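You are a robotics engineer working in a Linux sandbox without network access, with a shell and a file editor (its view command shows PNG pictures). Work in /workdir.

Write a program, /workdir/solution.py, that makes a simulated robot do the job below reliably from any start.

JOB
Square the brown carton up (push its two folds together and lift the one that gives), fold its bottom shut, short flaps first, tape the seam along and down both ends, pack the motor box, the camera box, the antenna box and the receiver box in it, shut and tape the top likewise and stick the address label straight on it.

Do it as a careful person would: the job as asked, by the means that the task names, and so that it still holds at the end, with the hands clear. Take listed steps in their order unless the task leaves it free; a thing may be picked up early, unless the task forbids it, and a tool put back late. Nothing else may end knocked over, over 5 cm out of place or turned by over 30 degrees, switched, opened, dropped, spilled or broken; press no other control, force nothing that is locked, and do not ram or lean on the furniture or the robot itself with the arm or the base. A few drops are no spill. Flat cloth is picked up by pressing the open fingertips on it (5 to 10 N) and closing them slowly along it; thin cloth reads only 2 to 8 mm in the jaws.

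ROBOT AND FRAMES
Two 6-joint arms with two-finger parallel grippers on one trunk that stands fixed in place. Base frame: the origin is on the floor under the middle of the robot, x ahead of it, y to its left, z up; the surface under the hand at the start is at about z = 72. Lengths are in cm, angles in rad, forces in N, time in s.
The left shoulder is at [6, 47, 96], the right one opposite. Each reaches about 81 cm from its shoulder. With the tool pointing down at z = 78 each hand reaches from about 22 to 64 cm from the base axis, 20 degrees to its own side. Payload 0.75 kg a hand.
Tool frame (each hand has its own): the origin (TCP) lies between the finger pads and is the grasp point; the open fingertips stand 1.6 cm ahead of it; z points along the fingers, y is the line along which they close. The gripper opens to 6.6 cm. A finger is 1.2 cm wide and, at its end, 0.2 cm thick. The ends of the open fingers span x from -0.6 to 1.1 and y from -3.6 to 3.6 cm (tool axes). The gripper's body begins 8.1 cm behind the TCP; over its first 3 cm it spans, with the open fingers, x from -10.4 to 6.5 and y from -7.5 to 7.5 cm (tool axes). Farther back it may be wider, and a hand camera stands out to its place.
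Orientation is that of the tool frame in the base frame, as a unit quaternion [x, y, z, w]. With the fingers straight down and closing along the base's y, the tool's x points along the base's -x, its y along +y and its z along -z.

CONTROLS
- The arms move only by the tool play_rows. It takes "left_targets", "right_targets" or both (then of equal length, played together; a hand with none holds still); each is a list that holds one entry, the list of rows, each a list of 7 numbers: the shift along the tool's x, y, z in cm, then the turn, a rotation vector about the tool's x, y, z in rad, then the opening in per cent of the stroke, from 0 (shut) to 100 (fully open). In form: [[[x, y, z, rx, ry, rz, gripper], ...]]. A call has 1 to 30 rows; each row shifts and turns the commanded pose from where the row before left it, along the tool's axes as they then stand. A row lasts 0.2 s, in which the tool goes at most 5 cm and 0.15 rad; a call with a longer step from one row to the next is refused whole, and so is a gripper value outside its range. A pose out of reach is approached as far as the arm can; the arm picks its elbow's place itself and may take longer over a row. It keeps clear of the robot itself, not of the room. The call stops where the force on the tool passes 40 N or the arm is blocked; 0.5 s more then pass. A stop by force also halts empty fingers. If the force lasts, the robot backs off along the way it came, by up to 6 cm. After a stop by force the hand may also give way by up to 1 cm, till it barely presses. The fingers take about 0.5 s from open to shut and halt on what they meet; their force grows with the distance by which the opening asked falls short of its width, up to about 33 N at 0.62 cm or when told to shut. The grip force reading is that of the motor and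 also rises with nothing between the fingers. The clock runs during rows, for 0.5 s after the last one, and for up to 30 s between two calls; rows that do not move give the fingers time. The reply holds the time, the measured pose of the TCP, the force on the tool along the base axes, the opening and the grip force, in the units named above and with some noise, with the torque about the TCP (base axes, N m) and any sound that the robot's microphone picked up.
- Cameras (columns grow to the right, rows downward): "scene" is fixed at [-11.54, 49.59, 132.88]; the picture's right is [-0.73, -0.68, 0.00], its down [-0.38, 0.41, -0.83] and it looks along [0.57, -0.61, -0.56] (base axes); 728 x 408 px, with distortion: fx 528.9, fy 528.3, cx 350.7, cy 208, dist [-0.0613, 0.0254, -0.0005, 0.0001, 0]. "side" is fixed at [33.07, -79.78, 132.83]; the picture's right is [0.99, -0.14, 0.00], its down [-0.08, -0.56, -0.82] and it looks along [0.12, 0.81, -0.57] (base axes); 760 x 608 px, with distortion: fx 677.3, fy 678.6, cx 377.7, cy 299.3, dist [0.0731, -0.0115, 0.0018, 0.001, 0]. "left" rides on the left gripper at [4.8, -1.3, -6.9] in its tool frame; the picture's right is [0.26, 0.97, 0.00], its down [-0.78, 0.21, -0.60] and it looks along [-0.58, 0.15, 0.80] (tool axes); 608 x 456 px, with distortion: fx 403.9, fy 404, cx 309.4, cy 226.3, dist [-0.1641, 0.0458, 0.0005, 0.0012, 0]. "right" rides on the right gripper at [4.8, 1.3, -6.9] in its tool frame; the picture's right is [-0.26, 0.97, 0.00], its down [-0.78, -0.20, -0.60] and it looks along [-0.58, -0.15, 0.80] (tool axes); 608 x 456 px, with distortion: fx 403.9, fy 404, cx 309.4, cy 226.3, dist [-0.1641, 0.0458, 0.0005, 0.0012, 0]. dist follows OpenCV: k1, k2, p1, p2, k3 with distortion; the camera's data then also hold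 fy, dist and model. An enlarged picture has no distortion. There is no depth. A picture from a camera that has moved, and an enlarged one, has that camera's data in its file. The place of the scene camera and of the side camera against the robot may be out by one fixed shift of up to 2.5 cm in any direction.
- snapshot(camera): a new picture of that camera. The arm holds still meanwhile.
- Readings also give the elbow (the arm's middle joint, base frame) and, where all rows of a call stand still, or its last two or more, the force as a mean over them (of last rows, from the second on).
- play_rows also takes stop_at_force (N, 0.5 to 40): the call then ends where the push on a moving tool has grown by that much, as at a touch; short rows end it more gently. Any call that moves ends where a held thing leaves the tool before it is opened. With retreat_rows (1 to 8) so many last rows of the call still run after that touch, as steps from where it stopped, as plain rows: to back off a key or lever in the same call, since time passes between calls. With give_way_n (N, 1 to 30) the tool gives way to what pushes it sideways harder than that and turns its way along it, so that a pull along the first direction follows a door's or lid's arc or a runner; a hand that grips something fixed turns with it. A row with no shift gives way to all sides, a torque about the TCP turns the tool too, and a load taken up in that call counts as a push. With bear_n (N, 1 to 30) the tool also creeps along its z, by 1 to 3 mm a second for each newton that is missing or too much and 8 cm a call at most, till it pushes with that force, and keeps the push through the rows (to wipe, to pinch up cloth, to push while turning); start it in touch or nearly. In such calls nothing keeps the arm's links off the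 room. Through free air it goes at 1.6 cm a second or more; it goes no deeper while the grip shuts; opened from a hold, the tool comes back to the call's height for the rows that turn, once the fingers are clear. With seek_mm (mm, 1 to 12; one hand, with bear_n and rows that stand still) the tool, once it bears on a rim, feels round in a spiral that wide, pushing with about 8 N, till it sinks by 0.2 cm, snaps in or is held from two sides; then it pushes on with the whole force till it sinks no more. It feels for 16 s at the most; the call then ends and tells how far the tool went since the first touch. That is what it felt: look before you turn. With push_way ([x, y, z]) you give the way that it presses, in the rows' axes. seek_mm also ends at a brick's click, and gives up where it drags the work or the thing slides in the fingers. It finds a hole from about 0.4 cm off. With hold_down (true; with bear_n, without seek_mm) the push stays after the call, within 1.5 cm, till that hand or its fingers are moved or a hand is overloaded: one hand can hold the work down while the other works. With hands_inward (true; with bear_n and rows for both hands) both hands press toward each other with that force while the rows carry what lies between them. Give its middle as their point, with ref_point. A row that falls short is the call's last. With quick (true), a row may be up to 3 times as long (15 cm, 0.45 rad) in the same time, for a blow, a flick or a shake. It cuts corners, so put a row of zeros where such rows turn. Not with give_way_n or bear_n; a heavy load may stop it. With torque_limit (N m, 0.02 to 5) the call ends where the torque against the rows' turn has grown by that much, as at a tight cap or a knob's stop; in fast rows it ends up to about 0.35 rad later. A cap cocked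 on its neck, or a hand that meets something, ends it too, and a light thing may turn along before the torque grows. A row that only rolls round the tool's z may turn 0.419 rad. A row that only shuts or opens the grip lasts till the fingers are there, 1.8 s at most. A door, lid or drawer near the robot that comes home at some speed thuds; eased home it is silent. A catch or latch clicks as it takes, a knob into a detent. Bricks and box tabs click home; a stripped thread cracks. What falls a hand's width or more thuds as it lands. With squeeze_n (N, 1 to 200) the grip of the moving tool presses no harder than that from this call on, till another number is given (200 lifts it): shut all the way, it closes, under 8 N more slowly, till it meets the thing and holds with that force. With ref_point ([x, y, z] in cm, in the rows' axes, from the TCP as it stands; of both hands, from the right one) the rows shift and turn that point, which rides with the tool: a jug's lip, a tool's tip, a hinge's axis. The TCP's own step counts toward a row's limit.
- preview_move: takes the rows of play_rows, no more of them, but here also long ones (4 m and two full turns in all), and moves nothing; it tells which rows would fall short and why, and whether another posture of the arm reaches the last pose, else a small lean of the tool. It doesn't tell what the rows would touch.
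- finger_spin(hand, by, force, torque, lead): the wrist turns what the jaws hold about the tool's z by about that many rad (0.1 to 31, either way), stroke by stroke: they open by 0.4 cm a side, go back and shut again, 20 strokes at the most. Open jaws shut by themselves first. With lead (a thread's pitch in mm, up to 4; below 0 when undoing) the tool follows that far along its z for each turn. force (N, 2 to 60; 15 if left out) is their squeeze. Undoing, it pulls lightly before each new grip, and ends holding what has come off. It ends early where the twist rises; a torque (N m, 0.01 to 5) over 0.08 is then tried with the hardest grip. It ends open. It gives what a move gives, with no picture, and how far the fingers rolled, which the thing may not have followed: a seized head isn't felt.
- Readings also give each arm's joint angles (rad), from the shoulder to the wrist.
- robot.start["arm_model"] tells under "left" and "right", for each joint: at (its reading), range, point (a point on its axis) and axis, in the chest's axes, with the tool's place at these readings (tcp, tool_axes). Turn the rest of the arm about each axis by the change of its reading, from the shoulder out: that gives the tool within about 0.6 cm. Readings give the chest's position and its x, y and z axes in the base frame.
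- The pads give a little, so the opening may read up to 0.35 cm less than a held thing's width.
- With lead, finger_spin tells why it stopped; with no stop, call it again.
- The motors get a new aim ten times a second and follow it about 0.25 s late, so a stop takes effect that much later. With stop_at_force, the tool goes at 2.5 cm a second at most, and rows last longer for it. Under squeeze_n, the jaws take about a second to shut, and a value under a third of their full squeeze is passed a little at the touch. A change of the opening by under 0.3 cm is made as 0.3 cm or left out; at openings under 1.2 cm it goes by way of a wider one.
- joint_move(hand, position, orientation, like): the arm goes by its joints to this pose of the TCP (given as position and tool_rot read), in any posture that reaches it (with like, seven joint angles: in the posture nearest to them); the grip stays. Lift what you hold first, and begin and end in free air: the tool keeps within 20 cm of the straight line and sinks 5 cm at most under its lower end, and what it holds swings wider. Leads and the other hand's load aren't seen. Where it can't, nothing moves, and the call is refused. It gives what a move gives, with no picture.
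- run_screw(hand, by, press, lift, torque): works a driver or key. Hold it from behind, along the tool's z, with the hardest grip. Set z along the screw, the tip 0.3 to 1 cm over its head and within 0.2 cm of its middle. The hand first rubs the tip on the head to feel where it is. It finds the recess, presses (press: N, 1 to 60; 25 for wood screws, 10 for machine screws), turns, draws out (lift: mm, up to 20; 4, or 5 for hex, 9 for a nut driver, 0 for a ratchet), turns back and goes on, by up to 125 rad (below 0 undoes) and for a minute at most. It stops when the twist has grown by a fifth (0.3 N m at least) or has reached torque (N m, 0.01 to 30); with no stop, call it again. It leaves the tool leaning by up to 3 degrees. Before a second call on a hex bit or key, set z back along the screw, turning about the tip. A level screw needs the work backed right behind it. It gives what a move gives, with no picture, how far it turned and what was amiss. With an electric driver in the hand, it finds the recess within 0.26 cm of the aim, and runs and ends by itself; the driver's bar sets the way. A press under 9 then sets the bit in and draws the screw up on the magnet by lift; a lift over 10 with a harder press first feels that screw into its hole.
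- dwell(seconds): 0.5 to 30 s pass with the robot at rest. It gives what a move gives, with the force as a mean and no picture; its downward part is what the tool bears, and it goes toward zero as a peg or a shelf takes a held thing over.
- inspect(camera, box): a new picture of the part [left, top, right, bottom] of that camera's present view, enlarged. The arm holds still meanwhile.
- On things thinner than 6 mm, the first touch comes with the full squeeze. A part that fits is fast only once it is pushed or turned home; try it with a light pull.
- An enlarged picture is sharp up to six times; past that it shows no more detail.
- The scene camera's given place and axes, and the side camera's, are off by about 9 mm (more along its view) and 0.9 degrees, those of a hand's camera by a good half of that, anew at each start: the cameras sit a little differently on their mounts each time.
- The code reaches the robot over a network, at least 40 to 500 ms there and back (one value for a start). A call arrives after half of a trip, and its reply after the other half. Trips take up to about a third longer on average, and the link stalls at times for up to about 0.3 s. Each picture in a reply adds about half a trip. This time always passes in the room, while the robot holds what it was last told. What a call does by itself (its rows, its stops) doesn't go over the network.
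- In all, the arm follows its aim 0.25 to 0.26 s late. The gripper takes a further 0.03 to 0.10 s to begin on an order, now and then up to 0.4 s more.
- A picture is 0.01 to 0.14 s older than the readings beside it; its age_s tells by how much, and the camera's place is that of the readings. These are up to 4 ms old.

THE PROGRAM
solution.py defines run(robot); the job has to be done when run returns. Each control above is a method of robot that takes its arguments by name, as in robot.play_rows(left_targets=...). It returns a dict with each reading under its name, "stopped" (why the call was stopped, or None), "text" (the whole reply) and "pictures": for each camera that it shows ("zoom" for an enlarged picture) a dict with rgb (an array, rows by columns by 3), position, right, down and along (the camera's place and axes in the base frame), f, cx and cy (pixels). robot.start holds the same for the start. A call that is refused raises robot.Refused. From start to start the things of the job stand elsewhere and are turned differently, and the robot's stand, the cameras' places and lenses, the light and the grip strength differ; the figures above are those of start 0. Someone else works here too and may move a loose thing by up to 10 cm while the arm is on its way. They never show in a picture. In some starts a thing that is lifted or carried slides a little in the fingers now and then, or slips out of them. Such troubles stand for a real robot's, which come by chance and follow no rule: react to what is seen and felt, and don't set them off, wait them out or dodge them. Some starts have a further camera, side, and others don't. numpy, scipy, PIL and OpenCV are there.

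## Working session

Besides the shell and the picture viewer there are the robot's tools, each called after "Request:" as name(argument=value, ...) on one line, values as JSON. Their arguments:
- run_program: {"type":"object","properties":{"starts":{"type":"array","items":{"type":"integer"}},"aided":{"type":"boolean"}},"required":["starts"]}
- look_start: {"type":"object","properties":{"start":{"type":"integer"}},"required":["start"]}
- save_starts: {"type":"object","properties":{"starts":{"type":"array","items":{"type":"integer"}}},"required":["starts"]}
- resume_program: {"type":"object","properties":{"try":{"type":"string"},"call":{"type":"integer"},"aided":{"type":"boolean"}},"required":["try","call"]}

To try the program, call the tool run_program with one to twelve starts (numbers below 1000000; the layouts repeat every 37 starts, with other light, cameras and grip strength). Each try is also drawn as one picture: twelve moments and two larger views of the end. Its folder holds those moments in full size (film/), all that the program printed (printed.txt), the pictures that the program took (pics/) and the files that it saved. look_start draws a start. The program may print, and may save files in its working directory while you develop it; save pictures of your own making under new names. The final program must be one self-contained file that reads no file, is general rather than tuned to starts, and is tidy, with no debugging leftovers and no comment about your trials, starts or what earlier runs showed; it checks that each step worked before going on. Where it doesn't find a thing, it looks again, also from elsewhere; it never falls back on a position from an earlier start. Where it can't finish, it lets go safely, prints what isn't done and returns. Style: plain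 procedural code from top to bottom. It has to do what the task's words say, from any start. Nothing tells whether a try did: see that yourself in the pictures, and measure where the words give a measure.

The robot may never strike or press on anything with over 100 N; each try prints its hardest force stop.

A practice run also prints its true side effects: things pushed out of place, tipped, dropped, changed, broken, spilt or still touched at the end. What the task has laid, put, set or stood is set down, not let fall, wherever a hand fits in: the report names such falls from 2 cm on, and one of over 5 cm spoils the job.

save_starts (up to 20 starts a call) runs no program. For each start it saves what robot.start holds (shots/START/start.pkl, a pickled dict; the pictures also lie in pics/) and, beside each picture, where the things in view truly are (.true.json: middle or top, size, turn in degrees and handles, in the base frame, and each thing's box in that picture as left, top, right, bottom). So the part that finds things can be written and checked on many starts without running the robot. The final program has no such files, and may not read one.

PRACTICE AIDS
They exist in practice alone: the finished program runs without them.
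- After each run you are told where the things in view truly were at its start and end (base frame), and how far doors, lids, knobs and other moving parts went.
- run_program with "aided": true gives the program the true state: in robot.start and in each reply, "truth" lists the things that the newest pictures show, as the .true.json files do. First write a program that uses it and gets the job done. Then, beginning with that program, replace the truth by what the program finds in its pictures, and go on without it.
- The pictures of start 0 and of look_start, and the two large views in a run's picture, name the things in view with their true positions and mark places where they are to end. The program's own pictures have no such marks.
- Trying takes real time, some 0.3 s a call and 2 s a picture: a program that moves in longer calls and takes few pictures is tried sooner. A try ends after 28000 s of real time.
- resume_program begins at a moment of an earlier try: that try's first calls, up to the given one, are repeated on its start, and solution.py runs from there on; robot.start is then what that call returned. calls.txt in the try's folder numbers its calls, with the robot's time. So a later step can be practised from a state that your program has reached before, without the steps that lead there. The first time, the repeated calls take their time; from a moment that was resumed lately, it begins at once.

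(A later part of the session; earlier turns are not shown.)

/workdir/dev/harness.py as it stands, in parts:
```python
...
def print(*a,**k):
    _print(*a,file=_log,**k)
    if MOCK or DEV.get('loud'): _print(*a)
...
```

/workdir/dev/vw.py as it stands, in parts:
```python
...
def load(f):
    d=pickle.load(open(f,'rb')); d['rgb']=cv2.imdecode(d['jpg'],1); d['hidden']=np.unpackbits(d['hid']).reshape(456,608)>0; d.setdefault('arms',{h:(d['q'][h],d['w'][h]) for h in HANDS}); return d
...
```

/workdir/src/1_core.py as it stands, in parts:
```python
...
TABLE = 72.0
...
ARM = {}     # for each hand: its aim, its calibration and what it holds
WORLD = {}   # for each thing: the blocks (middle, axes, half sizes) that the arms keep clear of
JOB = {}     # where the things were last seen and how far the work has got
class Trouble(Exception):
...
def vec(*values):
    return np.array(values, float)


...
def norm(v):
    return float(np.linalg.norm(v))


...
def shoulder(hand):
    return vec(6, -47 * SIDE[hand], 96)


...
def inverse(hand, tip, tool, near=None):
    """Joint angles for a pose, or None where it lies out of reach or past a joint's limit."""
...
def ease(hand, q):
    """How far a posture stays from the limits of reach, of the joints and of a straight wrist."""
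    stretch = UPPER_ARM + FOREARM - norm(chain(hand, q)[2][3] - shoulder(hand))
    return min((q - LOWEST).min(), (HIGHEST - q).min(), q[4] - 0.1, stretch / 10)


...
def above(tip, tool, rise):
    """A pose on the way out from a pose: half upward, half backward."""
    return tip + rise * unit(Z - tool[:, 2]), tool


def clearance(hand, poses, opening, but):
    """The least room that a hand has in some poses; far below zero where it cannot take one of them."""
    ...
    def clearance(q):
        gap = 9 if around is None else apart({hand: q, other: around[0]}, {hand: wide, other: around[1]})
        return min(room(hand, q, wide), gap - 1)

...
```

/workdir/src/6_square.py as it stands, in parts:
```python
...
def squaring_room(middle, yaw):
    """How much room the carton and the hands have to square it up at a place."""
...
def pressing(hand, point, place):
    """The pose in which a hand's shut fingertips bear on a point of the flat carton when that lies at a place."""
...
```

```bash
cd /workdir; cat src/9b_label.py; cat dev/harness.py; cat dev/tp dev/lg dev/tv.py
```

```text
# ---------------------------------------------------------------- the label

def label_pose(middle, yaw, pitch, skew, roll, back=0.0):
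    """The left hand's pinch on the near end of a label, which slopes away from it by `pitch`."""
    tool = turn(Z, yaw) @ turn(Y, pitch) @ turn(Z, skew) @ frame(X, roll * Z)
    return middle - 3.3 * heading(yaw) - back * unit(tool[:, 2] * (1, 1, 0)), tool


def label_place(side):
    """Where the leaflet shows the label: in the middle of one of the top's long flaps."""
    middle, axes = carton_frame(JOB["carton"])
    return middle + axes @ vec(0, 3.6 * side, TOP)


def best_pinch():
    """The roomiest way to take the label and lay it on: (merit, pitch at the feeder, side of the seam, pitch there, skew, roll)."""
    options = []
    for skew, roll in itertools.product((0, -20, 20, -40, 40, -60, 60), (1, -1)):
        def taking(pitch):
            poses = [label_pose(JOB["label"][0] + rise * Z, JOB["label"][1], pitch, skew, roll, back) for back, rise in ((0, 0), (3, 0), (4, 6))]
            return min(clearance("left", poses, 2.6, ("label", "feeder")), clearance("left", poses[1:], 2.6, ("label",)), 2) - 0.03 * pitch

        def laying(way):
            poses = [label_pose(label_place(way[0]) + rise * Z, JOB["carton"]["yaw"], way[1], skew, roll, back) for back, rise in ((0, 2), (4, 2), (0, 8))]
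            return min(clearance("left", poses, 0, ()), 1.2) - 0.02 * way[1]

        pitch, way = max((13, 22, 32), key=taking), max(itertools.product((-1, 1), (25, 35, 45)), key=laying)
        options.append((taking(pitch) + laying(way) - 0.015 * abs(skew), pitch, *way, skew, roll))
    print('   pinch', max(options))
    return max(options)


def push_carton_aside():
    """Push the shut carton a little to the right, away from the feeder."""
    middle, u = carton_frame(JOB["carton"])[0], heading(JOB["carton"]["yaw"])
    tip, tool = clamp_pose("left", middle + 3 * Z, u, 0, 10, 2.5)
    reach({"left": at(tip + 5 * Z, tool, OPEN)})
    move({"left": at(tip)}, {"left": at(tip + 7 * u, push=3 * u)}, {"left": at(tip + 4 * u, push=NONE)}, speed=1.2)
    shift("left", 5 * Z - u)
    set_carton(x=middle[0] + 4.5 * u[0], y=middle[1] + 4.5 * u[1])


def take_label():
    """Pinch the end of the label that stands out of the feeder and peel it off."""
    def hold(back, rise=0.0):
        return label_pose(JOB["label"][0] + rise * Z, JOB["label"][1], pitch, *pinch[2:], back)

    for pushes_left in (2, 1, 0):
        locate_carton()
        place = JOB["label"][0]
        locate("label", lambda views, radius: find_label(views, place, radius, 0.8), ["left"], place, 30)
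        merit, pitch, *pinch = best_pinch()
        if merit > 1.6 or not pushes_left:
            break
        push_carton_aside()
    reach({"left": at(*hold(4, 6), 2.6)})
    go("left", *hold(3))
    settle("left")
    go("left", *hold(0), speed=0.7)
    settle("left")
    grip("left", 0, 4)
    shift("left", 6 * Z - 4 * heading(JOB["label"][1]), speed=0.7)
    WORLD.pop("label", None)
    ARM["left"]["load"] = skin((-1.5, -3, -4), (7.5, 3, 0), 2) @ turn(Z, JOB["label"][1]).T @ aim("left")[1]
    JOB["pinch"] = pinch
    shift("left", 4 * Z); lab('taken')


def find_laid_label(slope, views, radius):
    """Find the label on the carton, and by what angle it is askew; its left end is raised by a slope."""
    def sheet(x, y, yaw):
        return corners(block((x, y, TABLE + HEIGHT + CARD + 4.5 * sin(slope)), turn(Z, yaw) @ turn(Y, slope), (9, 6, 0.05)))

    patch = sheet(*label_place(JOB["pinch"][0])[:2], JOB["carton"]["yaw"])
    if not busy("left") and not find_carton((), [{**view, "hidden": view["hidden"] | cover(view, [patch], 10)} for view in views], radius):
        return False
    place, yaw, top = label_place(JOB["pinch"][0]), JOB["carton"]["yaw"], corners(WORLD["carton"][0])[1::2]
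    found, _ = fit(views, lambda *x: [("white", [sheet(*x)]), ("brown", [top])], (*place[:2], yaw), (1, 1, 6))
    total, count = agreement(views, [("white", [sheet(*found)])])
    JOB["laid"] = vec(*found[:2], place[2]), found[2] - yaw
    print('   laid', JOB['laid'][0] - place, JOB['laid'][1], total / (count + 100))
    return total > 0.2 * (count + 100) and norm(JOB["laid"][0] - place) < 3.5


def sees_laid_label(slope):
    try:
        locate("label", partial(find_laid_label, slope), [hand for hand in HANDS if not busy(hand)], label_place(JOB["pinch"][0]), 40, -Y)
    except Trouble:
        return False
    return True


def dab(before, point):
    """Hop from one point of the label to the next with the right hand's fingertips, and press there."""
    hovers = [{"right": at(place + 1.5 * Z, push=NONE)} for place in (before, point)]
    move(*hovers, *[{"right": at(point, push=-12 * Z)}] * 3, speed=1)


def press_label(points, opening):
    """Press the label down at one point after another, and stay on the last."""
    u = heading(JOB["carton"]["yaw"])
    reach({"right": at(points[0] + 5 * Z, frame(-u * sin(14) - Z * cos(14), np.cross(Z, u)), opening)})
    go("right", points[0] + 1.5 * Z)
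    settle("right")
    for before, point in zip(points[:1] + points, points):
        dab(before, point)


def lay_label():
    """Lay the label on the top and straighten it; the right hand holds it down while the left one comes off its glue."""
    def hold(rise, back=0.0):
        return label_pose(place + rise * Z, yaw, *pinch, back)

    _, u = locate_carton()
    side, *pinch = JOB["pinch"]
    place, yaw = label_place(side), bearing(u)
    reach({"left": at(*hold(8))})
    ARM["left"]["load"] = np.zeros((1, 3))
    for tries_left in (2, 1, 0):
        go("left", *hold(5.4))
        settle("left")
        go("left", *hold(1.4), speed=0.7); lab('down')
        laid, askew = JOB["laid"] if sees_laid_label(12) else (label_place(side), 0)
        if (abs(askew) < 4 and norm(laid - label_place(side)) < 1.4) or not tries_left:
            break
        shift("left", 4 * Z, speed=1)
        place, yaw = place + label_place(side) - laid, yaw - askew
    press_label([laid + 3.2 * u, laid + 0.6 * u], 0); lab('pressed')
    release("left", 0.8)
    go("left", *hold(1.6, 4), speed=0.5)
    shift("left", 8 * Z - 7 * u)
    dab(laid + 0.6 * u, laid - 3.2 * u)
    lift_off("right", 5 * Z); lab('free')


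def stick_label():
    """Bring the label onto the carton, press all of it down, and see that it lies straight."""
    if not busy("left") and not ("pinch" in JOB and sees_laid_label(0)):
        take_label()
    if busy("left"):
        lay_label()
    if not sees_laid_label(0):
        raise Trouble("the label is not on the carton")
    laid, way = JOB["laid"][0], heading(JOB["carton"]["yaw"] + JOB["laid"][1])
    for opening, end in ((0, 3), (3.6, -3.4)):
        press_label([laid + along * way for along in (end, 0, -end)], opening)
        lift_off("right", 5 * Z)
    lab('end')
    if not sees_laid_label(0) or abs(JOB["laid"][1]) > 10:
        raise Trouble("the label does not lie straight on the carton")


# ================= development harness
import pickle, time, traceback
np.set_printoptions(precision=2,suppress=True,linewidth=200)
DEV=dict(T={},n=0,views=[],fresh={},t0=time.time())
def _note(r):
    DEV['fresh']={t['name']:t for t in r.get('truth') or []}
    for n,t in DEV['fresh'].items(): DEV['T'][n]=dict(t,at=r.get('time_s',LINK.get('reply',{}).get('time_s',0)))
class Spy:
    def __init__(s,robot): s.robot=robot; s.start=robot.start; s.Refused=robot.Refused; _note(robot.start)
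    def __getattr__(s,name):
        f=getattr(s.robot,name)
        def g(**k):
            DEV['n']+=1; t0=time.time(); r=f(**k); _note(r)
            if time.time()-t0>60:
                print('SLOW call',DEV['n'],name,'%.0f s'%(time.time()-t0)); DEV['slow']=DEV.get('slow',0)+time.time()-t0; DEV['troubles'].append('slow@%d'%DEV['n'])
                if DEV['slow']>400: raise SystemExit('SLOW')
            for l in r.get('text','').split('\n'):
                if l.startswith('heard'): print('     ',r.get('time_s'),l[:90])
            if r.get('stopped'): print('     ',r['time_s'],'STOP',r['stopped'])
            return r
        return g
_picture=picture
def picture(hand):
    v=_picture(hand)
    d={k:x for k,x in v.items() if k in('hand','lens','read','eye','axes','arms')}
    d.update(jpg=cv2.imencode('.png',v['rgb'])[1],hid=np.packbits(v['hidden']),truth=dict(DEV['T']),fresh=list(DEV['fresh']),t=LINK['reply']['time_s'],n=DEV['n'],
             q={h:read_joints(h) for h in HANDS},w={h:width(h) for h in HANDS},ARM={h:dict(ARM[h]) for h in HANDS},WORLD=dict(WORLD),tag=DEV.get('tag'),job={k:x for k,x in JOB.items()})
    pickle.dump(d,open('view_%04d.pkl'%DEV['n'],'wb'))
    return v
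def checkpoint(name):
    pickle.dump(dict(ARM=ARM,WORLD=WORLD,JOB=JOB,reply={k:v for k,v in LINK['reply'].items() if k!='pictures'},n=DEV['n'],T=DEV['T']),open(f'ck_{name}.pkl','wb'))
    print(f'CHECKPOINT {name} call {DEV["n"]} t={LINK["reply"]["time_s"]} real={time.time()-DEV["t0"]:.0f}')
def restore(robot,path):
    c=pickle.load(open('/workdir/runs/'+path,'rb')); WORLD.clear(); ARM.update(c['ARM']); WORLD.update(c['WORLD']); JOB.update(c['JOB']); DEV.update(n=c['n'],T=c['T'])
    LINK.update(robot=Spy(robot),reply=c['reply'],heard=[]); k=JOB.get('carton',{})
    for h in HANDS: ARM[h].setdefault('holds',None)
    d=max(norm(np.subtract(robot.start[h+'_position'],c['reply'][h+'_position'])) for h in HANDS)
    if d>1: raise SystemExit('REPLAY DIVERGED %.1f'%d)
    if 'short' in k: k.update(left=k['short'],right=k.pop('short'),near=k['long'],far=k.pop('long'))
def show(tag,*hs):
    r=LINK['reply']
    for h in hs or HANDS:
        p=pose(h)[0]; print(f"   {tag} t={r['time_s']} {h[0]} p={p.round(1)} p-aim={p-aim(h)[0]} lag={(lag(h)*1000).round().astype(int)} F={np.round(r[h+'_contact_force'])} w={width(h)}")
def spy(cam='scene'):
    LINK['robot'].snapshot(camera=cam)
def angles():
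    T=DEV['T']; ab={'left':'L','right':'R','front':'F','back':'B','bottom':'b','top':'t','wall':'W','flap':''}; now=LINK['reply']['time_s']
    c=T.get('brown carton',{})
    print('   carton',c.get('centre'),c.get('yaw'),c.get('tilt'),' '.join(''.join(ab[w] for w in n.split()[2:])+('=%g' if t['at']>=now-0.5 else '~%g')%t['now'] for n,t in sorted(T.items()) if 'now' in t and n.startswith('brown') and ('top' if JOB['carton']['under'] else 'bottom') in n))
def now(): return LINK['reply']['time_s']
def _watch(fn,key,truth,period,off=lambda t:0,dyaw=0):
    f=globals()[fn]
    def g(*a):
        t0=time.process_time(); ok=f(*a); k=key or a[0]; t=DEV['T'].get(truth or k)
        if not ok: print('    ',now(),fn,k,'NOT FOUND q=%.2f'%DEV.get('q',9))
        elif t: print('    ',now(),k,'err',(JOB[k][0]-t['centre']-off(t))[:2].round(1),'yaw %.1f'%wrap(JOB[k][1]-t['yaw']-dyaw,90 if k=='motor box' else period),'q=%.2f'%DEV.get('q',9),'cpu %.1f'%(time.process_time()-t0),'' if (truth or k) in DEV['fresh'] else '(old)')
        return ok
    globals()[fn]=g
_fit=fit
def fit(*a,**k):
    r=_fit(*a,**k); DEV['q']=r[1]; return r
_watch('find_box',None,None,180); _watch('find_flat_carton','flat carton','brown carton',360,lambda t:7.6*heading(t['yaw']))
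_watch('find_label','label','address label',360,dyaw=90); _watch('find_gun','gun','red tape gun',360)
_fc=find_carton
def find_carton(*a):
    t0=time.process_time(); ok=_fc(*a); c=JOB['carton']; t=DEV['T'].get('brown carton'); m,ax=carton_frame(c); e=''
    if t and 'brown carton' in DEV['fresh']:
        fronts=[m+sg*(BREADTH/2-0.18)*(ax@heading(c['shear'])) for sg in(1,-1)]; e=min((f-t['centre'] for f in fronts),key=norm).round(1); e=f"err {e} yaw {wrap(c['yaw']-t['yaw'],180):.1f}"
    print('    ',now(),'carton','' if ok else 'NOT FOUND',' '.join('%s %.1f'%(k,c[k]) for k in('x','y','yaw')),*('%s%.0f'%(k[0].upper(),c[k]) for k in a[0]),e,'q=%.2f cpu %.1f'%(DEV['q'],time.process_time()-t0)); return ok
MOCK=__import__('os').getcwd()=='/tmp/mock'
_print=print; _log=open('log.txt','w',buffering=1); DEV.update(depth=0,seen={},skip=None,troubles=[],stop=None,ck=None)
def print(*a,**k):
    _print(*a,file=_log,**k)
    if MOCK or DEV.get('loud'): _print(*a)
_run,_attempt,_connect=run,attempt,connect
class Enough(Exception): pass
def attempt(step,*a):
    if DEV['depth'] or step is let_go: return _attempt(_noting(step),*a) if step is not let_go else _attempt(step,*a)
    n=step.__name__; DEV['seen'][n]=DEV['seen'].get(n,0)+1; tag=n+str(DEV['seen'][n])
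    if DEV['skip']:
        if DEV['skip']!=tag and not (n=='park_box' and DEV['skip'].startswith(n)): return
        DEV['skip']=None; restore(LINK['robot'].robot,DEV['ck'])
    elif DEV['stop']==tag: raise Enough()
    else: checkpoint(tag)
    DEV['depth']+=1; DEV['step']=tag
    try: return _attempt(_noting(step),*a)
    finally:
        DEV['depth']-=1
        if 'carton' in JOB and not MOCK: angles()
def _noting(step):
    def f(*a):
        try: return step(*a)
        except (Trouble,LINK['robot'].Refused) as e:
            tb=traceback.extract_tb(e.__traceback__); DEV['troubles'].append('%s@%d %s: %s'%(DEV['step'],DEV['n'],'>'.join(x.name for x in tb[2:5]),str(e)[:60]))
            print('TROUBLE',now(),'call',DEV['n'],' > '.join('%s:%d'%(x.name,x.lineno) for x in tb[1:]),e)
            if not MOCK: spy(); show('at')
            raise
    f.__name__=step.__name__; return f
def connect(robot):
    if DEV['ck']: restore(robot,DEV['ck'])
    else: _connect(Spy(robot))
def whole(robot,ck=None,stop=None):
    DEV.update(ck=ck,skip=ck and ck.split('/ck_')[1][:-4],stop=stop); _run(robot); checkpoint('end')
def run(robot):
    try: main(robot)
    except Enough: checkpoint(DEV['stop'])
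    except Exception:
        e=traceback.format_exc(); print(e); _print(e[-500:])
    _print('END',DEV.get('step'),'t',LINK['reply']['time_s'],'calls',DEV['n'],'real %.0f'%(time.time()-DEV['t0']),*['\n '+t for t in DEV['troubles'][:6]])
if __import__('os').getcwd()=='/tmp/mock':
    def locate(name,find,hands,point,far,line=None):
        postures={hand: ARM[hand]["q"] if hand in hands or busy(hand) else REST for hand in HANDS}
        for hand in hands:
            q,eye=viewpoint(hand,point,far,postures[OTHER[hand]],[],line)
            if q is None: print('MOCK: no viewpoint',name,hand)
            else: postures[hand]=q
        travel({hand: (q, OPEN) for hand, q in postures.items() if not busy(hand)})
        if name=='carton' and JOB.get('carton',{}).get('shear',0)>80: set_carton(shear=90)
        return []
    def settle(*a,**k): pass
    def learn(hand): pass
    def spy(cam=0): pass
    def angles(): pass
    def check_hold(*a): pass
def true_carton():
    t=DEV['T']['brown carton']; c=JOB['carton']; m,ax=carton_frame(c); yaw=c['yaw']+wrap(t['yaw']-c['yaw'],180); u=heading(yaw); v=np.cross(Z,u)
    return min((np.array(t['centre'])+sg*7.65*v for sg in(1,-1)),key=lambda p:norm(p-m)),u,v
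def see(tag):
    spy(); t=DEV['T']['red tape gun']; c=np.array(t['centre']); d=c-t['handles'][0]; tip,tool=pose('right'); old='' if 'red tape gun' in DEV['fresh'] else 'OLD'
    if 'hung' in JOB and ARM['right']['load'] is not None:
        gz=unit(np.cross(d,tool[:,1])); gx=turn(gz,-10.3)@unit(d); gy=np.cross(gz,gx); P=c+14.4*gx-5.05*gy; l=gx@tool; s=''
        if 'carton' in JOB: M,u,v=true_carton(); r=P-M-5.5*Z; s='uvz %s'%vec(r@u,r@v,r[2]).round(1)
        print('  %s t=%s roller'%(tag,now()),s,'swivel %.1f (%.1f) play %.1f'%(np.degrees(np.arctan2(l[0],l[2])),JOB['hung'][0],np.degrees(np.arcsin(l[1]))),'off model',((P-tip)@tool-ARM['right']['point']).round(1),'F',np.round(LINK['reply']['right_contact_force']),'w',width('right'),'grip',LINK['reply']['right_grasp_force'],old)
    else: print('  ',tag,'gun',t['centre'],t['yaw'],t.get('tilt'),old)
def tapes():
    for n,t in DEV['T'].items():
        if 'tape' in n and n!='red tape gun': print('   TAPE',{k:x for k,x in t.items() if k!='box'})
if __import__('os').getcwd()=='/tmp/mock':
    def find_gun(*a): return True
    def find_box(*a): return True
    def find_label(*a): return True
    def picture(h): return {}
    def measure_gun(): note_gun(float(__import__('os').environ.get('SW',-6)),1.8,0.9)
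    def check_gun(): pass
    def see(t): pass
    def pose(hand): return aim(hand)
def log():
    if __import__('os').getcwd()=='/tmp/mock': return
    spy(); M,u,v=true_carton(); print('   M',M,'yaw %.0f'%bearing(u),'tilt',DEV['T']['brown carton']['tilt'],*[f"{h[0]} uvz={((pose(h)[0]-M)@np.column_stack([u,v,Z])).round(1)} err={(pose(h)[0]-aim(h)[0]).round(1)}" for h in HANDS])
def gunlog(tag):
    if __import__('os').getcwd()=='/tmp/mock': return
    spy(); t=DEV['T']['red tape gun']; tip,tool=pose('right'); print('  ',tag,'handle in tool',((np.array(t['handles'][0])-tip)@tool).round(1),'centre',((np.array(t['centre'])-tip)@tool).round(1),'c',t['centre'],'yaw',t['yaw'],'tilt',t.get('tilt'),'w',width('right'),'err',(tip-aim('right')[0]).round(1),'F',np.round(LINK['reply']['right_contact_force']),'' if 'red tape gun' in DEV['fresh'] else 'OLD')
def boxes():
    if __import__('os').getcwd()=='/tmp/mock': return
    M,u,v=true_carton()
    for n in BOXES:
        t=DEV['T'][n]; print('   ',n,((np.array(t['centre'])-M)@np.column_stack([u,v,Z])+(0,0,M[2]-BOXES[n][1][2]/2)).round(1),'yaw %.0f'%wrap(t['yaw']-bearing(u),180),'tilt',t.get('tilt'),'' if n in DEV['fresh'] else 'OLD',end=';')
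    print()
def lab(tag):
    if __import__('os').getcwd()=='/tmp/mock': return
    spy(); t=DEV['T']['address label']; M,u,v=true_carton(); ax=np.column_stack([u,v,Z])
    print('   label',tag,((np.array(t['centre'])-M)@ax).round(1),'askew %.0f'%wrap(t['yaw']+90-bearing(u),180),'tilt',t.get('tilt'),t.get('foot_top_z'),'left tip',((pose('left')[0]-M)@ax).round(1),'M',M.round(1),'' if 'address label' in DEV['fresh'] else 'OLD')
if __import__('os').getcwd()=='/tmp/mock':
    def sees_laid_label(slope): JOB["laid"]=label_place(JOB["pinch"][0]),0; return True
    def agreement(*a): return 1,1
def twlog(tag,plan):
    if __import__('os').getcwd()=='/tmp/mock': return
    spy(); t=DEV['T']['brown carton']; u=heading(t['yaw']); d=lambda f:f('left')[0]-f('right')[0]; m=lambda f:(f('left')[0]+f('right')[0])/2
    print('   tw',tag,'plan %.1f'%plan,'true-plan %.1f'%wrap(t['yaw']-plan,180),'hands-aim %.1f'%wrap(bearing(d(pose))-bearing(d(aim))),'span %.1f'%(norm(d(pose))-norm(d(aim))),'mid err',(m(pose)-m(aim)).round(1),'mid',m(pose).round(1),'true',(t['centre']+7.65*np.cross(u,Z)).round(1))
def flog(tag):
    if MOCK: return
    spy(); M,u,v=true_carton(); print('  ',tag,*[f"{h[0]} err={((pose(h)[0]-aim(h)[0])@np.column_stack([u,v,Z])).round(1)}" for h in HANDS],end=''); angles()
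_play=play
def play(tracks,**o):
    k=DEV.get('film')
    if not k or MOCK or o: return _play(tracks,**o)
    n=max(len(t) for t in tracks.values())
    for i in range(0,n,k):
        _play({h:t[i:i+k] or t[-1:] for h,t in tracks.items()}); T=DEV['T']
        if ARM['right']['holds']==('gun',): see('f%d'%DEV['n']); continue
        spy(); c=T['brown carton']
        print('   film',DEV['n'],c['centre'],c['yaw'],c['tilt'],'S',T.get('brown carton right wall',{}).get('now'),*[f"{h[0]} {pose(h)[0].round(1)} e{(pose(h)[0]-aim(h)[0]).round(1)}" for h in HANDS])
def filmed(name,k):
    f=globals()[name]
    def g(*a,**kw):
        DEV['film']=k
        try: return f(*a,**kw)
        finally: DEV['film']=0
    g.__name__=name; globals()[name]=g
_travel=travel
def travel(g):
    k=DEV.get('film'); DEV['film']=0
    try: return _travel(g)
    finally: DEV['film']=k
_settle=settle
def settle(*a,**kw):
    k=DEV.get('film'); DEV['film']=0
    try: return _settle(*a,**kw)
    finally: DEV['film']=k
#!/usr/bin/env python3
import sys,re,glob
for pat in sys.argv[1:]:
  for f in sorted(glob.glob(f'/workdir/runs/{pat}*/log.txt')):
    out=[];cur=None
    for l in open(f):
        l=l.strip()
        if l.startswith('CHECKPOINT'): step=l.split()[1]
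        if l.startswith('hung'): cur=[f.split('/')[3][4:],step[-1],re.sub(' +',' ',l[5:])]; out.append(cur); continue
        if cur is None: continue
        m=re.search('heard: (.*)',l)
        if m: cur.append(''.join(w.strip()[0].upper() for w in m[1].split(',')))
        m=re.match(r'(down|edge|leant|over|w2|tab|up|again|off) t=.*uvz \[(.*?)\].*off model \[(.*?)\]',l)
        if m: cur.append(m[1][:2]+('(%s|%s)'%(' '.join(m[2].split()),m[3].split()[0]) if m[1]=='down' else ''))
        m=re.match(r'contrast \[(.*?)\]',l)
        if m and cur[-1]!='x': cur.append('+' if min(map(float,m[1].split() or [0]))>.045 else 'x')
        if l.startswith('CHECKPOINT'): cur=None
    for o in out: print(' '.join(o).replace('+ ','+'))
#!/bin/bash
# lg RUN [from [to]] : compact log
f=$(ls -d /workdir/runs/$1*)/log.txt
awk -v a="${2:-CHECKPOINT}" -v b="${3:-NEVERMATCH}" '$0~a&&!on{on=1} on&&$0~b{exit} on' $f | grep -v "^   at t=" | sed -E 's/^ +//; s/ +/ /g; s/ cpu [0-9.]+//' | cut -c1-${W:-170}
from vw import *
import re
ims=[]
for run in sys.argv[1:]:
    L=open(f'/workdir/runs/{run}/log.txt').read(); ck=[(m[1],int(m[2])) for m in re.finditer(r'CHECKPOINT (\w+) call (\d+)',L)]
    fs=sorted(glob.glob(f'/workdir/runs/{run}/view_*.pkl')); ns=[int(f[-8:-4]) for f in fs]
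    for (n,a),(_,b) in zip(ck,ck[1:]):
        if n.startswith('tape_half'):
            f=[f for f,k in zip(fs,ns) if a<k<=b][-1]; v=load(f); c=v['job']['carton']; m,ax=carton_frame(c); top=m+5.3*Z; u,w=ax[:,0],ax[:,1]
            g=np.arange(-9,9,.075); tp=top+np.stack(np.meshgrid(np.arange(-12,11.37,.075),g,indexing='ij'),-1)@np.array([u,w]); wall=top+11.37*u+np.stack(np.meshgrid(np.arange(0,9,.075),g,indexing='ij'),-1)@np.array([-Z,w])
            im=cv2.remap(v['rgb'],project(v,np.vstack([tp,wall])).astype(np.float32),None,cv2.INTER_LINEAR); cv2.putText(im,run[9:]+' '+n[-1],(2,14),0,.5,(255,255,255)); ims.append(im)
sheet(ims,8,160)
```

```bash
cd /workdir; W=200 dev/lg 136_start27 | head -60; ls runs/136_start27 | head -30
```

```text
CHECKPOINT look_round1 call 0 t=0.0 real=0
31.6 label err [0.4 0.3] yaw 1.7 q=0.89 
31.6 gun err [0.7 0.1] yaw 0.1 q=0.55 (old)
31.6 flat carton err [0.6 0.3] yaw 0.9 q=0.97 
31.6 motor box err [0.4 0.4] yaw -1.2 q=0.62 
31.6 camera box err [0.4 0.2] yaw -0.2 q=0.71 
31.6 antenna box err [0.5 0.3] yaw 0.1 q=0.62 
31.6 receiver box err [0.6 0.3] yaw 0.8 q=0.70 
CHECKPOINT park_box1 call 25 t=31.6 real=251
64.7 antenna box err [0.6 0.1] yaw -0.0 q=0.61 
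69.1 antenna box err [0.7 0.3] yaw -0.0 q=0.74 
CHECKPOINT park_box2 call 39 t=85.3 real=280
88.1 camera box err [0.4 0.1] yaw -1.3 q=0.77 
93.0 camera box err [0.4 0.2] yaw 0.2 q=0.83 
CHECKPOINT park_box3 call 54 t=110.0 real=301
117.6 motor box err [0.5 0.2] yaw 0.6 q=0.62 
120.5 motor box err [0.5 0.2] yaw 0.3 q=0.70 
CHECKPOINT park_box4 call 69 t=135.6 real=321
138.0 receiver box err [0.6 0.2] yaw 1.1 q=0.73 
142.7 receiver box err [0.5 0.1] yaw 0.6 q=0.77 
CHECKPOINT open_up1 call 83 t=158.8 real=342
165.2 flat carton err [0.8 0.2] yaw 0.4 q=0.96 
180.2 flat carton err [0.5 0.2] yaw 0.3 q=0.97 
193.5 find_flat_carton flat carton NOT FOUND q=0.98
198.7 flat carton err [0.6 0.2] yaw 1.0 q=0.98 
213.2 flat carton err [0.5 0.3] yaw 0.6 q=0.98 
226.0 find_flat_carton flat carton NOT FOUND q=0.98
231.1 flat carton err [0.5 0.2] yaw 0.8 q=0.98 
244.4 flat carton err [0.5 0.3] yaw 0.8 q=0.98 
TROUBLE 253.1 call 132 open_up:1374 > place_flat_carton:1297 the flat carton does not slide to where there is room
open up: the flat carton does not slide to where there is room
265.0 flat carton err [0.7 0.4] yaw 0.7 q=0.98 
278.1 find_flat_carton flat carton NOT FOUND q=0.97
285.1 flat carton err [0.5 0.3] yaw 0.4 q=0.97 
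301.5 find_flat_carton flat carton NOT FOUND q=0.98
306.5 flat carton err [0.6 0.2] yaw 0.9 q=0.97 
320.0 find_flat_carton flat carton NOT FOUND q=0.98
326.9 flat carton err [0.4 0.3] yaw 0.5 q=0.97 
344.2 find_flat_carton flat carton NOT FOUND q=0.98
349.3 flat carton err [0.5 0.1] yaw 0.6 q=0.97 
363.2 find_flat_carton flat carton NOT FOUND q=0.98
370.0 flat carton err [0.4 0.2] yaw 0.4 q=0.97 
TROUBLE 383.3 call 201 open_up:1374 > place_flat_carton:1297 the flat carton does not slide to where there is room
open up: the flat carton does not slide to where there is room
395.7 flat carton err [0.6 0.4] yaw 0.3 q=0.98 
408.1 flat carton err [0.5 0.3] yaw 0.5 q=0.98 
421.0 flat carton err [0.6 0.4] yaw 0.1 q=0.96 
433.0 find_flat_carton flat carton NOT FOUND q=0.98
438.0 flat carton err [0.6 0.2] yaw 0.4 q=0.97 
451.6 flat carton err [0.5 0.2] yaw 0.1 q=0.97 
463.6 find_flat_carton flat carton NOT FOUND q=0.98
468.7 flat carton err [0.5 0.3] yaw 0.6 q=0.98 
TROUBLE 479.1 call 252 open_up:1374 > place_flat_carton:1297 the flat carton does not slide to where there is room
open up: the flat carton does not slide to where there is room
492.0 flat carton err [0.7 0.3] yaw 1.0 q=0.98 
505.0 find_flat_carton flat carton NOT FOUND q=0.97
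509.9 flat carton err [0.5 0.4] yaw 0.7 q=0.98 
523.4 flat carton err [0.6 0.2] yaw 0.5 q=0.98 
535.5 find_flat_carton flat carton NOT FOUND q=0.98
540.6 flat carton err [0.6 0.3] yaw 0.9 q=0.98 
calls.txt
ck_end.pkl
ck_look_round1.pkl
ck_open_up1.pkl
ck_park_box1.pkl
ck_park_box2.pkl
ck_park_box3.pkl
ck_park_box4.pkl
film
film.png
log.txt
pics
printed.txt
solution.py
view_0002.pkl
view_0003.pkl
view_0005.pkl
view_0006.pkl
view_0008.pkl
view_0009.pkl
view_0011.pkl
view_0012.pkl
view_0014.pkl
view_0015.pkl
view_0017.pkl
view_0018.pkl
view_0021.pkl
view_0022.pkl
view_0024.pkl
view_0025.pkl
```

```bash
cd /workdir; cat dev/vw.py dev/ex; cat > dev/t33.py <<'P'
import pickle,glob,sys
for f in sorted(glob.glob('/workdir/runs/136_start27/view_*.pkl')):
    d=pickle.load(open(f,'rb'))
    if 83<d['n']<202: print(d['n'],d['hand'],d['truth']['brown carton']['centre'],d['truth']['brown carton']['yaw'],d['job']['flat carton'])
c=pickle.load(open('/workdir/runs/136_start27/ck_open_up1.pkl','rb'))
ARM.update(c['ARM']); WORLD.update(c['WORLD']); JOB.update(c['JOB'])
for n,t in c['T'].items(): print(n,t['centre'],t.get('yaw'))
print(JOB)
for yaw in (-90,-83,-97):
  for x in (37.5,39.5,41.5): print(yaw,x,np.round([squaring_room(vec(x,y,TABLE),yaw) for y in range(-16,-35,-2)],1))
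P
dev/ex dev/t33.py
```

```text
from ld import *
import os
def load(f):
    d=pickle.load(open(f,'rb')); d['rgb']=cv2.imdecode(d['jpg'],1); d['hidden']=np.unpackbits(d['hid']).reshape(456,608)>0; d.setdefault('arms',{h:(d['q'][h],d['w'][h]) for h in HANDS}); return d
def start_of(run): return int(run.rstrip('/').split('start')[-1])
def surveyed(run,redo=False):
    run='/workdir/runs/'+run; V=[load(f) for f in sorted(glob.glob(run+'/view_*.pkl'))][:16]
    c=pickle.load(open(run+'/ck_survey.pkl','rb')); ARM.update(c['ARM']); LINK['reply']=c['reply']; WORLD.clear()
    if redo or not os.path.exists(run+'/cal.pkl'):
        P=calibrate(V); pickle.dump((P,{h:(ARM[h]['offset'],ARM[h]['mount'],ARM[h]['white']) for h in HANDS}),open(run+'/cal.pkl','wb'))
    P,cal=pickle.load(open(run+'/cal.pkl','rb'))
    for h in HANDS: ARM[h]['offset'],ARM[h]['mount'],ARM[h]['white']=cal[h]
    for v in V: place(v,*cal[v['hand']][:2]); hide_arms(v,14)
    T=dict(c['T']); T.update({k:v for k,v in things(start_of(run)%37).items() if k not in T})
    return V,P,T
def tblock(t): return block(t['centre'],turn(Z,t['yaw']),t['size'])
def outline(im,v,pts,col=(0,255,0)):
    if ((pts-v['eye'])@v['axes'][:,2]).min()<1: return
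    cv2.polylines(im,[cv2.convexHull(np.round(project(v,pts)*8).astype(np.int32))],True,col,1,cv2.LINE_AA,3)
def sheet(ims,n,w=480,f='/workdir/v/a.jpg'):
    ims=[cv2.resize(i,(w,int(w*ims[0].shape[0]/ims[0].shape[1])),interpolation=cv2.INTER_AREA) for i in ims]; ims+=[ims[0]*0]*(-len(ims)%n)
    cv2.imwrite(f,np.vstack([np.hstack(ims[i:i+n]) for i in range(0,len(ims),n)])[...,::-1],[cv2.IMWRITE_JPEG_QUALITY,90])
RUNS=[os.path.basename(os.path.dirname(f)) for f in sorted(glob.glob('/workdir/runs/*/ck_survey.pkl'))]
#!/bin/bash
# ex script.py : run a script in the sources' own namespace
cd /workdir/dev; python3 -c "
exec(open('ld.py').read())
exec(compile(open('$1').read().replace('from ld import *',''),'$1','exec'))" "${@:2}"Traceback (most recent call last):
  File "<string>", line 3, in <module>
    exec(compile(open('dev/t33.py').read().replace('from ld import *',''),'dev/t33.py','exec'))
                 ~~~~^^^^^^^^^^^^^^
FileNotFoundError: [Errno 2] No such file or directory: 'dev/t33.py'
```

View /workdir/runs/136_start27/film.png

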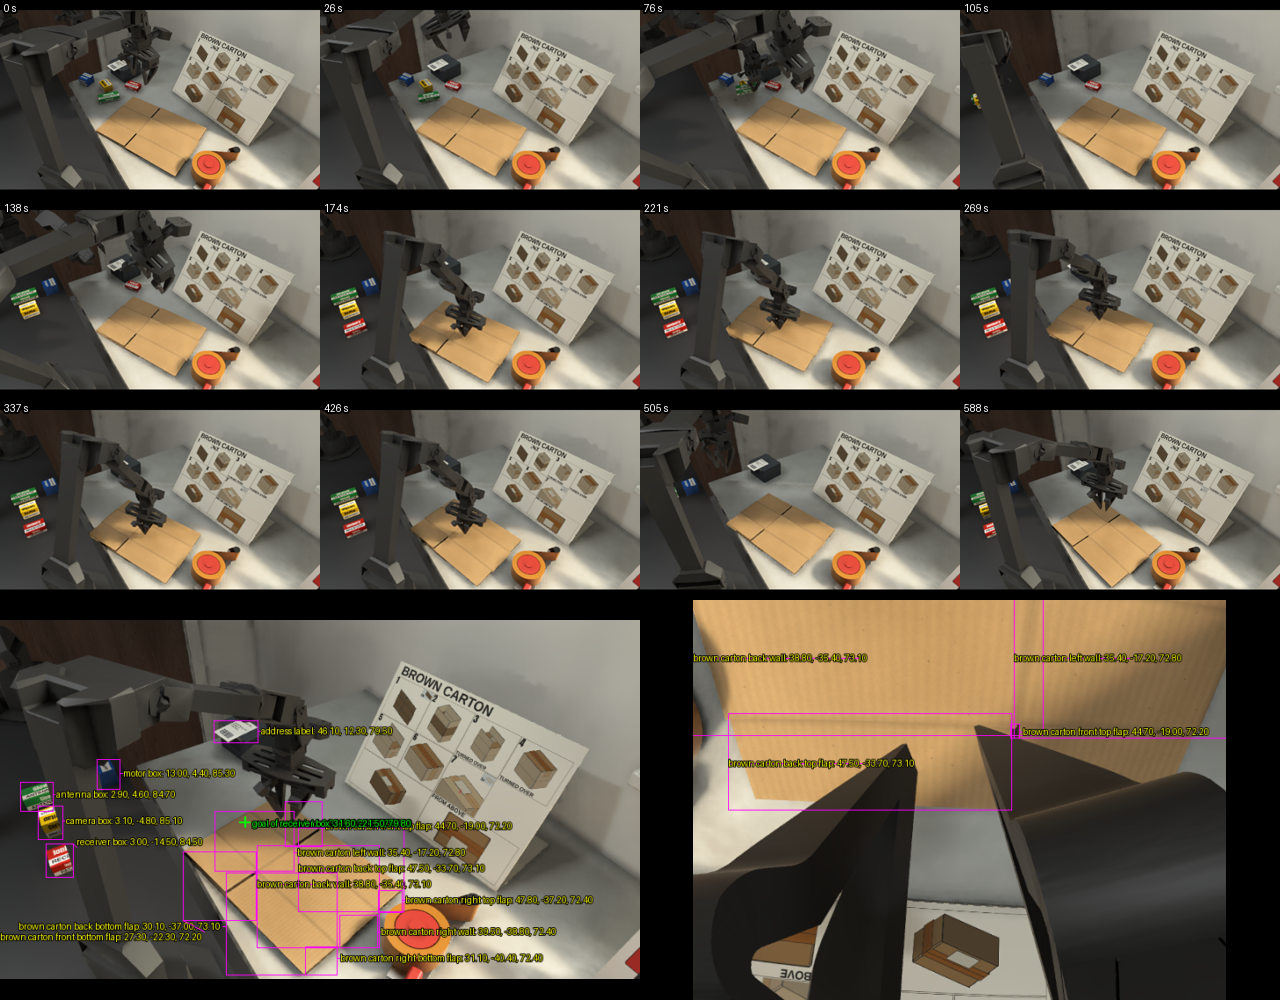

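```bash
cd /workdir; dev/ex t33.py 2>&1 | cut -c1-260
```

```text
Traceback (most recent call last):
  File "<string>", line 3, in <module>
    exec(compile(open('t33.py').read().replace('from ld import *',''),'t33.py','exec'))
    ~~~~^^^^^^^^^^^^^^^^^^^^^^^^^^^^^^^^^^^^^^^^^^^^^^^^^^^^^^^^^^^^^^^^^^^^^^^^^^^^^^^
  File "t33.py", line 7, in <module>
    for n,t in c['T'].items(): print(n,t['centre'],t.get('yaw'))
                                       ~^^^^^^^^^^
KeyError: 'centre'
85 left [37.9, -20.5, 72.2] -66.0 (array([ 41.56, -27.11,  72.  ]), np.float64(-65.14259387711277))
86 right [37.9, -20.5, 72.2] -66.0 (array([ 41.56, -27.11,  72.  ]), np.float64(-65.14259387711277))
93 left [33.9, -21.0, 72.2] -64.0 (array([ 41.84, -27.2 ,  72.  ]), np.float64(-65.62202238859953))
94 right [33.9, -21.0, 72.2] -64.0 (array([ 41.84, -27.2 ,  72.  ]), np.float64(-65.62202238859953))
100 right [33.4, -16.9, 72.2] -61.0 (array([ 37.78, -27.64,  72.  ]), np.float64(-63.65739701518784))
102 left [33.4, -16.9, 72.2] -61.0 (array([ 37.78, -27.64,  72.  ]), np.float64(-63.65739701518784))
103 right [33.4, -16.9, 72.2] -61.0 (array([ 37.78, -27.64,  72.  ]), np.float64(-63.65739701518784))
110 left [34.3, -21.0, 72.2] -66.0 (array([ 37.66, -23.32,  72.  ]), np.float64(-60.03907181016373))
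111 right [34.3, -21.0, 72.2] -66.0 (array([ 37.66, -23.32,  72.  ]), np.float64(-60.03907181016373))
118 right [33.9, -17.0, 72.2] -62.0 (array([ 37.93, -27.67,  72.  ]), np.float64(-65.43045784665904))
120 left [33.9, -17.0, 72.2] -62.0 (array([ 37.93, -27.67,  72.  ]), np.float64(-65.43045784665904))
121 right [33.9, -17.0, 72.2] -62.0 (array([ 37.93, -27.67,  72.  ]), np.float64(-65.43045784665904))
127 left [34.3, -21.2, 72.2] -67.0 (array([ 37.97, -23.53,  72.  ]), np.float64(-61.22045781108361))
128 right [34.3, -21.2, 72.2] -67.0 (array([ 37.97, -23.53,  72.  ]), np.float64(-61.22045781108361))
138 left [33.8, -17.3, 72.2] -63.0 (array([ 37.81, -27.89,  72.  ]), np.float64(-66.23343358938395))
139 right [33.8, -17.3, 72.2] -63.0 (array([ 37.81, -27.89,  72.  ]), np.float64(-66.23343358938395))
146 left [34.3, -21.3, 72.2] -67.0 (array([ 37.92, -23.71,  72.  ]), np.float64(-62.31208116438415))
147 right [34.3, -21.3, 72.2] -67.0 (array([ 37.92, -23.71,  72.  ]), np.float64(-62.31208116438415))
150 left [34.3, -21.3, 72.2] -67.0 (array([ 37.92, -23.71,  72.  ]), np.float64(-62.31208116438415))
151 right [34.3, -21.3, 72.2] -67.0 (array([ 37.92, -23.71,  72.  ]), np.float64(-62.31208116438415))
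158 right [33.9, -17.4, 72.2] -63.0 (array([ 37.76, -28.02,  72.  ]), np.float64(-66.5764247988285))
160 left [33.9, -17.4, 72.2] -63.0 (array([ 37.76, -28.02,  72.  ]), np.float64(-66.5764247988285))
161 right [33.9, -17.4, 72.2] -63.0 (array([ 37.76, -28.02,  72.  ]), np.float64(-66.5764247988285))
167 left [34.5, -21.0, 72.2] -67.0 (array([ 37.94, -23.98,  72.  ]), np.float64(-62.117090493954045))
168 right [34.5, -21.0, 72.2] -67.0 (array([ 37.94, -23.98,  72.  ]), np.float64(-62.117090493954045))
171 left [34.5, -21.0, 72.2] -67.0 (array([ 37.94, -23.98,  72.  ]), np.float64(-62.117090493954045))
172 right [34.5, -21.0, 72.2] -67.0 (array([ 37.94, -23.98,  72.  ]), np.float64(-62.117090493954045))
180 right [34.1, -16.9, 72.2] -63.0 (array([ 37.88, -27.68,  72.  ]), np.float64(-66.53684613274126))
182 left [34.1, -16.9, 72.2] -63.0 (array([ 37.88, -27.68,  72.  ]), np.float64(-66.53684613274126))
183 right [34.1, -16.9, 72.2] -63.0 (array([ 37.88, -27.68,  72.  ]), np.float64(-66.53684613274126))
190 left [34.3, -20.9, 72.2] -67.0 (array([ 38.08, -23.56,  72.  ]), np.float64(-62.36733005490541))
191 right [34.3, -20.9, 72.2] -67.0 (array([ 38.08, -23.56,  72.  ]), np.float64(-62.36733005490541))
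194 left [34.3, -20.9, 72.2] -67.0 (array([ 38.08, -23.56,  72.  ]), np.float64(-62.36733005490541))
195 right [34.3, -20.9, 72.2] -67.0 (array([ 38.08, -23.56,  72.  ]), np.float64(-62.36733005490541))
brown carton [37.9, -20.5, 72.2] -66.0
motor box [13.0, 4.4, 85.3] 90.0
```

```bash
cd /workdir; cat > dev/t33.py <<'P'
import pickle,glob,sys
c=pickle.load(open('/workdir/runs/136_start27/ck_open_up1.pkl','rb'))
ARM.update(c['ARM']); WORLD.update(c['WORLD']); JOB.update(c['JOB'])
print(JOB['gun'],JOB['label'])
for yaw in (-90,-83,-97):
  for x in (37.5,39.5,41.5): print(yaw,x,np.round([squaring_room(vec(x,y,TABLE),yaw) for y in range(-16,-35,-2)],1))
for place in [(vec(41.6,-27.1,72),-65),(vec(37.8,-27.6,72),-65),(vec(37.8,-23.6,72),-62),(vec(41,-23.6,72),-62),(vec(41,-20,72),-62)]:
  print(place)
  for point in (vec(-15, v, 0.8) for v in (0, -4.5, 4.5, -9, 9)):
    tip,tool=pressing('left',point,place); q=inverse('left',tip,tool)
    print('  ',tip.round(1),norm(tip-shoulder('left')).__round__(1),clearance("left", [(tip, tool), above(tip, tool, 5)], 0, ("carton",)), None if q is None else (q.round(2),ease('left',q)))
P
dev/ex t33.py 2>&1 | cut -c1-260
```

```text
(array([ 44.93, -55.62,  74.9 ]), np.float64(26.102891003995843), 1) (array([46.52, 12.57, 79.5 ]), np.float64(11.7197341900426))
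-90 37.5 [ -1.3  -1.3  -1.3  -0.8  -0.2   0.5   0.6  -0.  -99.  -99. ]
-90 39.5 [ -2.   -2.   -1.9  -1.7  -1.6  -1.2  -0.9 -99.  -99.  -99. ]
-90 41.5 [ -2.   -2.   -2.   -2.   -1.7  -1.5 -99.  -99.  -99.  -99. ]
-83 37.5 [-99.  -99.  -99.  -99.  -99.  -99.  -99.   -1.5  -1.1 -99. ]
-83 39.5 [ -2.  -99.  -99.  -99.  -99.  -99.   -1.7  -2.1 -99.  -99. ]
-83 41.5 [ -2.   -1.3  -1.3  -1.3  -0.6  -1.6  -2.6 -99.  -99.  -99. ]
-97 37.5 [ -2.   -2.   -2.   -1.9  -1.7  -0.4 -99.  -99.  -99.  -99. ]
-97 39.5 [ -2.   -2.   -2.   -1.9  -1.5 -99.  -99.  -99.  -99.  -99. ]
-97 41.5 [ -3.4  -3.3  -3.3  -3.1  -2.7 -99.  -99.  -99.  -99.  -99. ]
(array([ 41.6, -27.1,  72. ]), -65)
   [ 35.3 -13.5  72.8] 71.1 -99.0 None
   [ 31.2 -15.4  72.8] 71.2 -99.0 None
   [ 39.3 -11.6  72.8] 71.3 -99.0 None
   [ 27.1 -17.3  72.8] 71.5 -99.0 None
   [43.4 -9.7 72.8] 71.8 -99.0 None
(array([ 37.8, -27.6,  72. ]), -65)
   [ 31.5 -14.   72.8] 70.1 -99.0 None
   [ 27.4 -15.9  72.8] 70.4 -99.0 None
   [ 35.5 -12.1  72.8] 70.0 -99.0 None
   [ 23.3 -17.8  72.8] 71.0 -99.0 None
   [ 39.6 -10.2  72.8] 70.3 -99.0 None
(array([ 37.8, -23.6,  72. ]), -62)
   [ 30.8 -10.4  72.8] 66.6 2.0411378318093973 (array([ 1.16,  1.09,  0.86, -0.  ,  0.95, -0.  ]), np.float64(0.13548071519639904))
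   [ 26.8 -12.5  72.8] 67.1 -1.6779481680475428 (array([ 1.23,  1.11,  0.8 ,  0.  ,  0.98, -0.  ]), np.float64(0.10835291005498227))
   [34.7 -8.2 72.8] 66.4 5.880519185892233 (array([ 1.09,  1.08,  0.88, -0.  ,  0.94,  0.  ]), np.float64(0.14540176130568105))
   [ 22.8 -14.6  72.8] 67.9 -99.0 (array([ 1.3 ,  1.16,  0.7 ,  0.  ,  1.03, -0.  ]), np.float64(0.058995422912373696))
   [38.7 -6.1 72.8] 66.6 5.939840939242943 (array([ 1.02,  1.08,  0.87, -0.  ,  0.95, -0.  ]), np.float64(0.13950592827906827))
(array([ 41. , -23.6,  72. ]), -62)
   [ 34.  -10.4  72.8] 67.9 5.135417488447798 (array([ 1.12,  1.16,  0.71, -0.  ,  1.03,  0.  ]), np.float64(0.06076977037083742))
   [ 30.  -12.5  72.8] 68.2 -99.0 None
   [37.9 -8.2 72.8] 67.9 8.113094763368558 (array([ 1.05,  1.16,  0.7 , -0.  ,  1.03, -0.  ]), np.float64(0.06073139412135187))
   [ 26.  -14.6  72.8] 68.8 -99.0 None
   [41.9 -6.1 72.8] 68.2 -99.0 None
(array([ 41., -20.,  72.]), -62)
   [34.  -6.8 72.8] 64.9 5.283425596702446 (array([ 1.09,  1.03,  0.97, -0.  ,  0.93,  0.  ]), np.float64(0.19502175694487023))
   [30.  -8.9 72.8] 65.1 1.4133766701533332 (array([ 1.17,  1.03,  0.97, -0.  ,  0.92,  0.  ]), np.float64(0.19043382366014572))
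   [37.9 -4.6 72.8] 65.0 5.335856795878782 (array([1.02, 1.03, 0.97, 0.  , 0.93, 0.  ]), np.float64(0.19224508157856923))
   [ 26.  -11.   72.8] 65.6 -1.9126629270984807 (array([ 1.24,  1.04,  0.94, -0.  ,  0.92,  0.  ]), np.float64(0.17826914664052462))
   [41.9 -2.5 72.8] 65.4 2.2455005366894314 (array([ 0.94,  1.04,  0.95,  0.  ,  0.92, -0.  ]), np.float64(0.18197651518350355))
```

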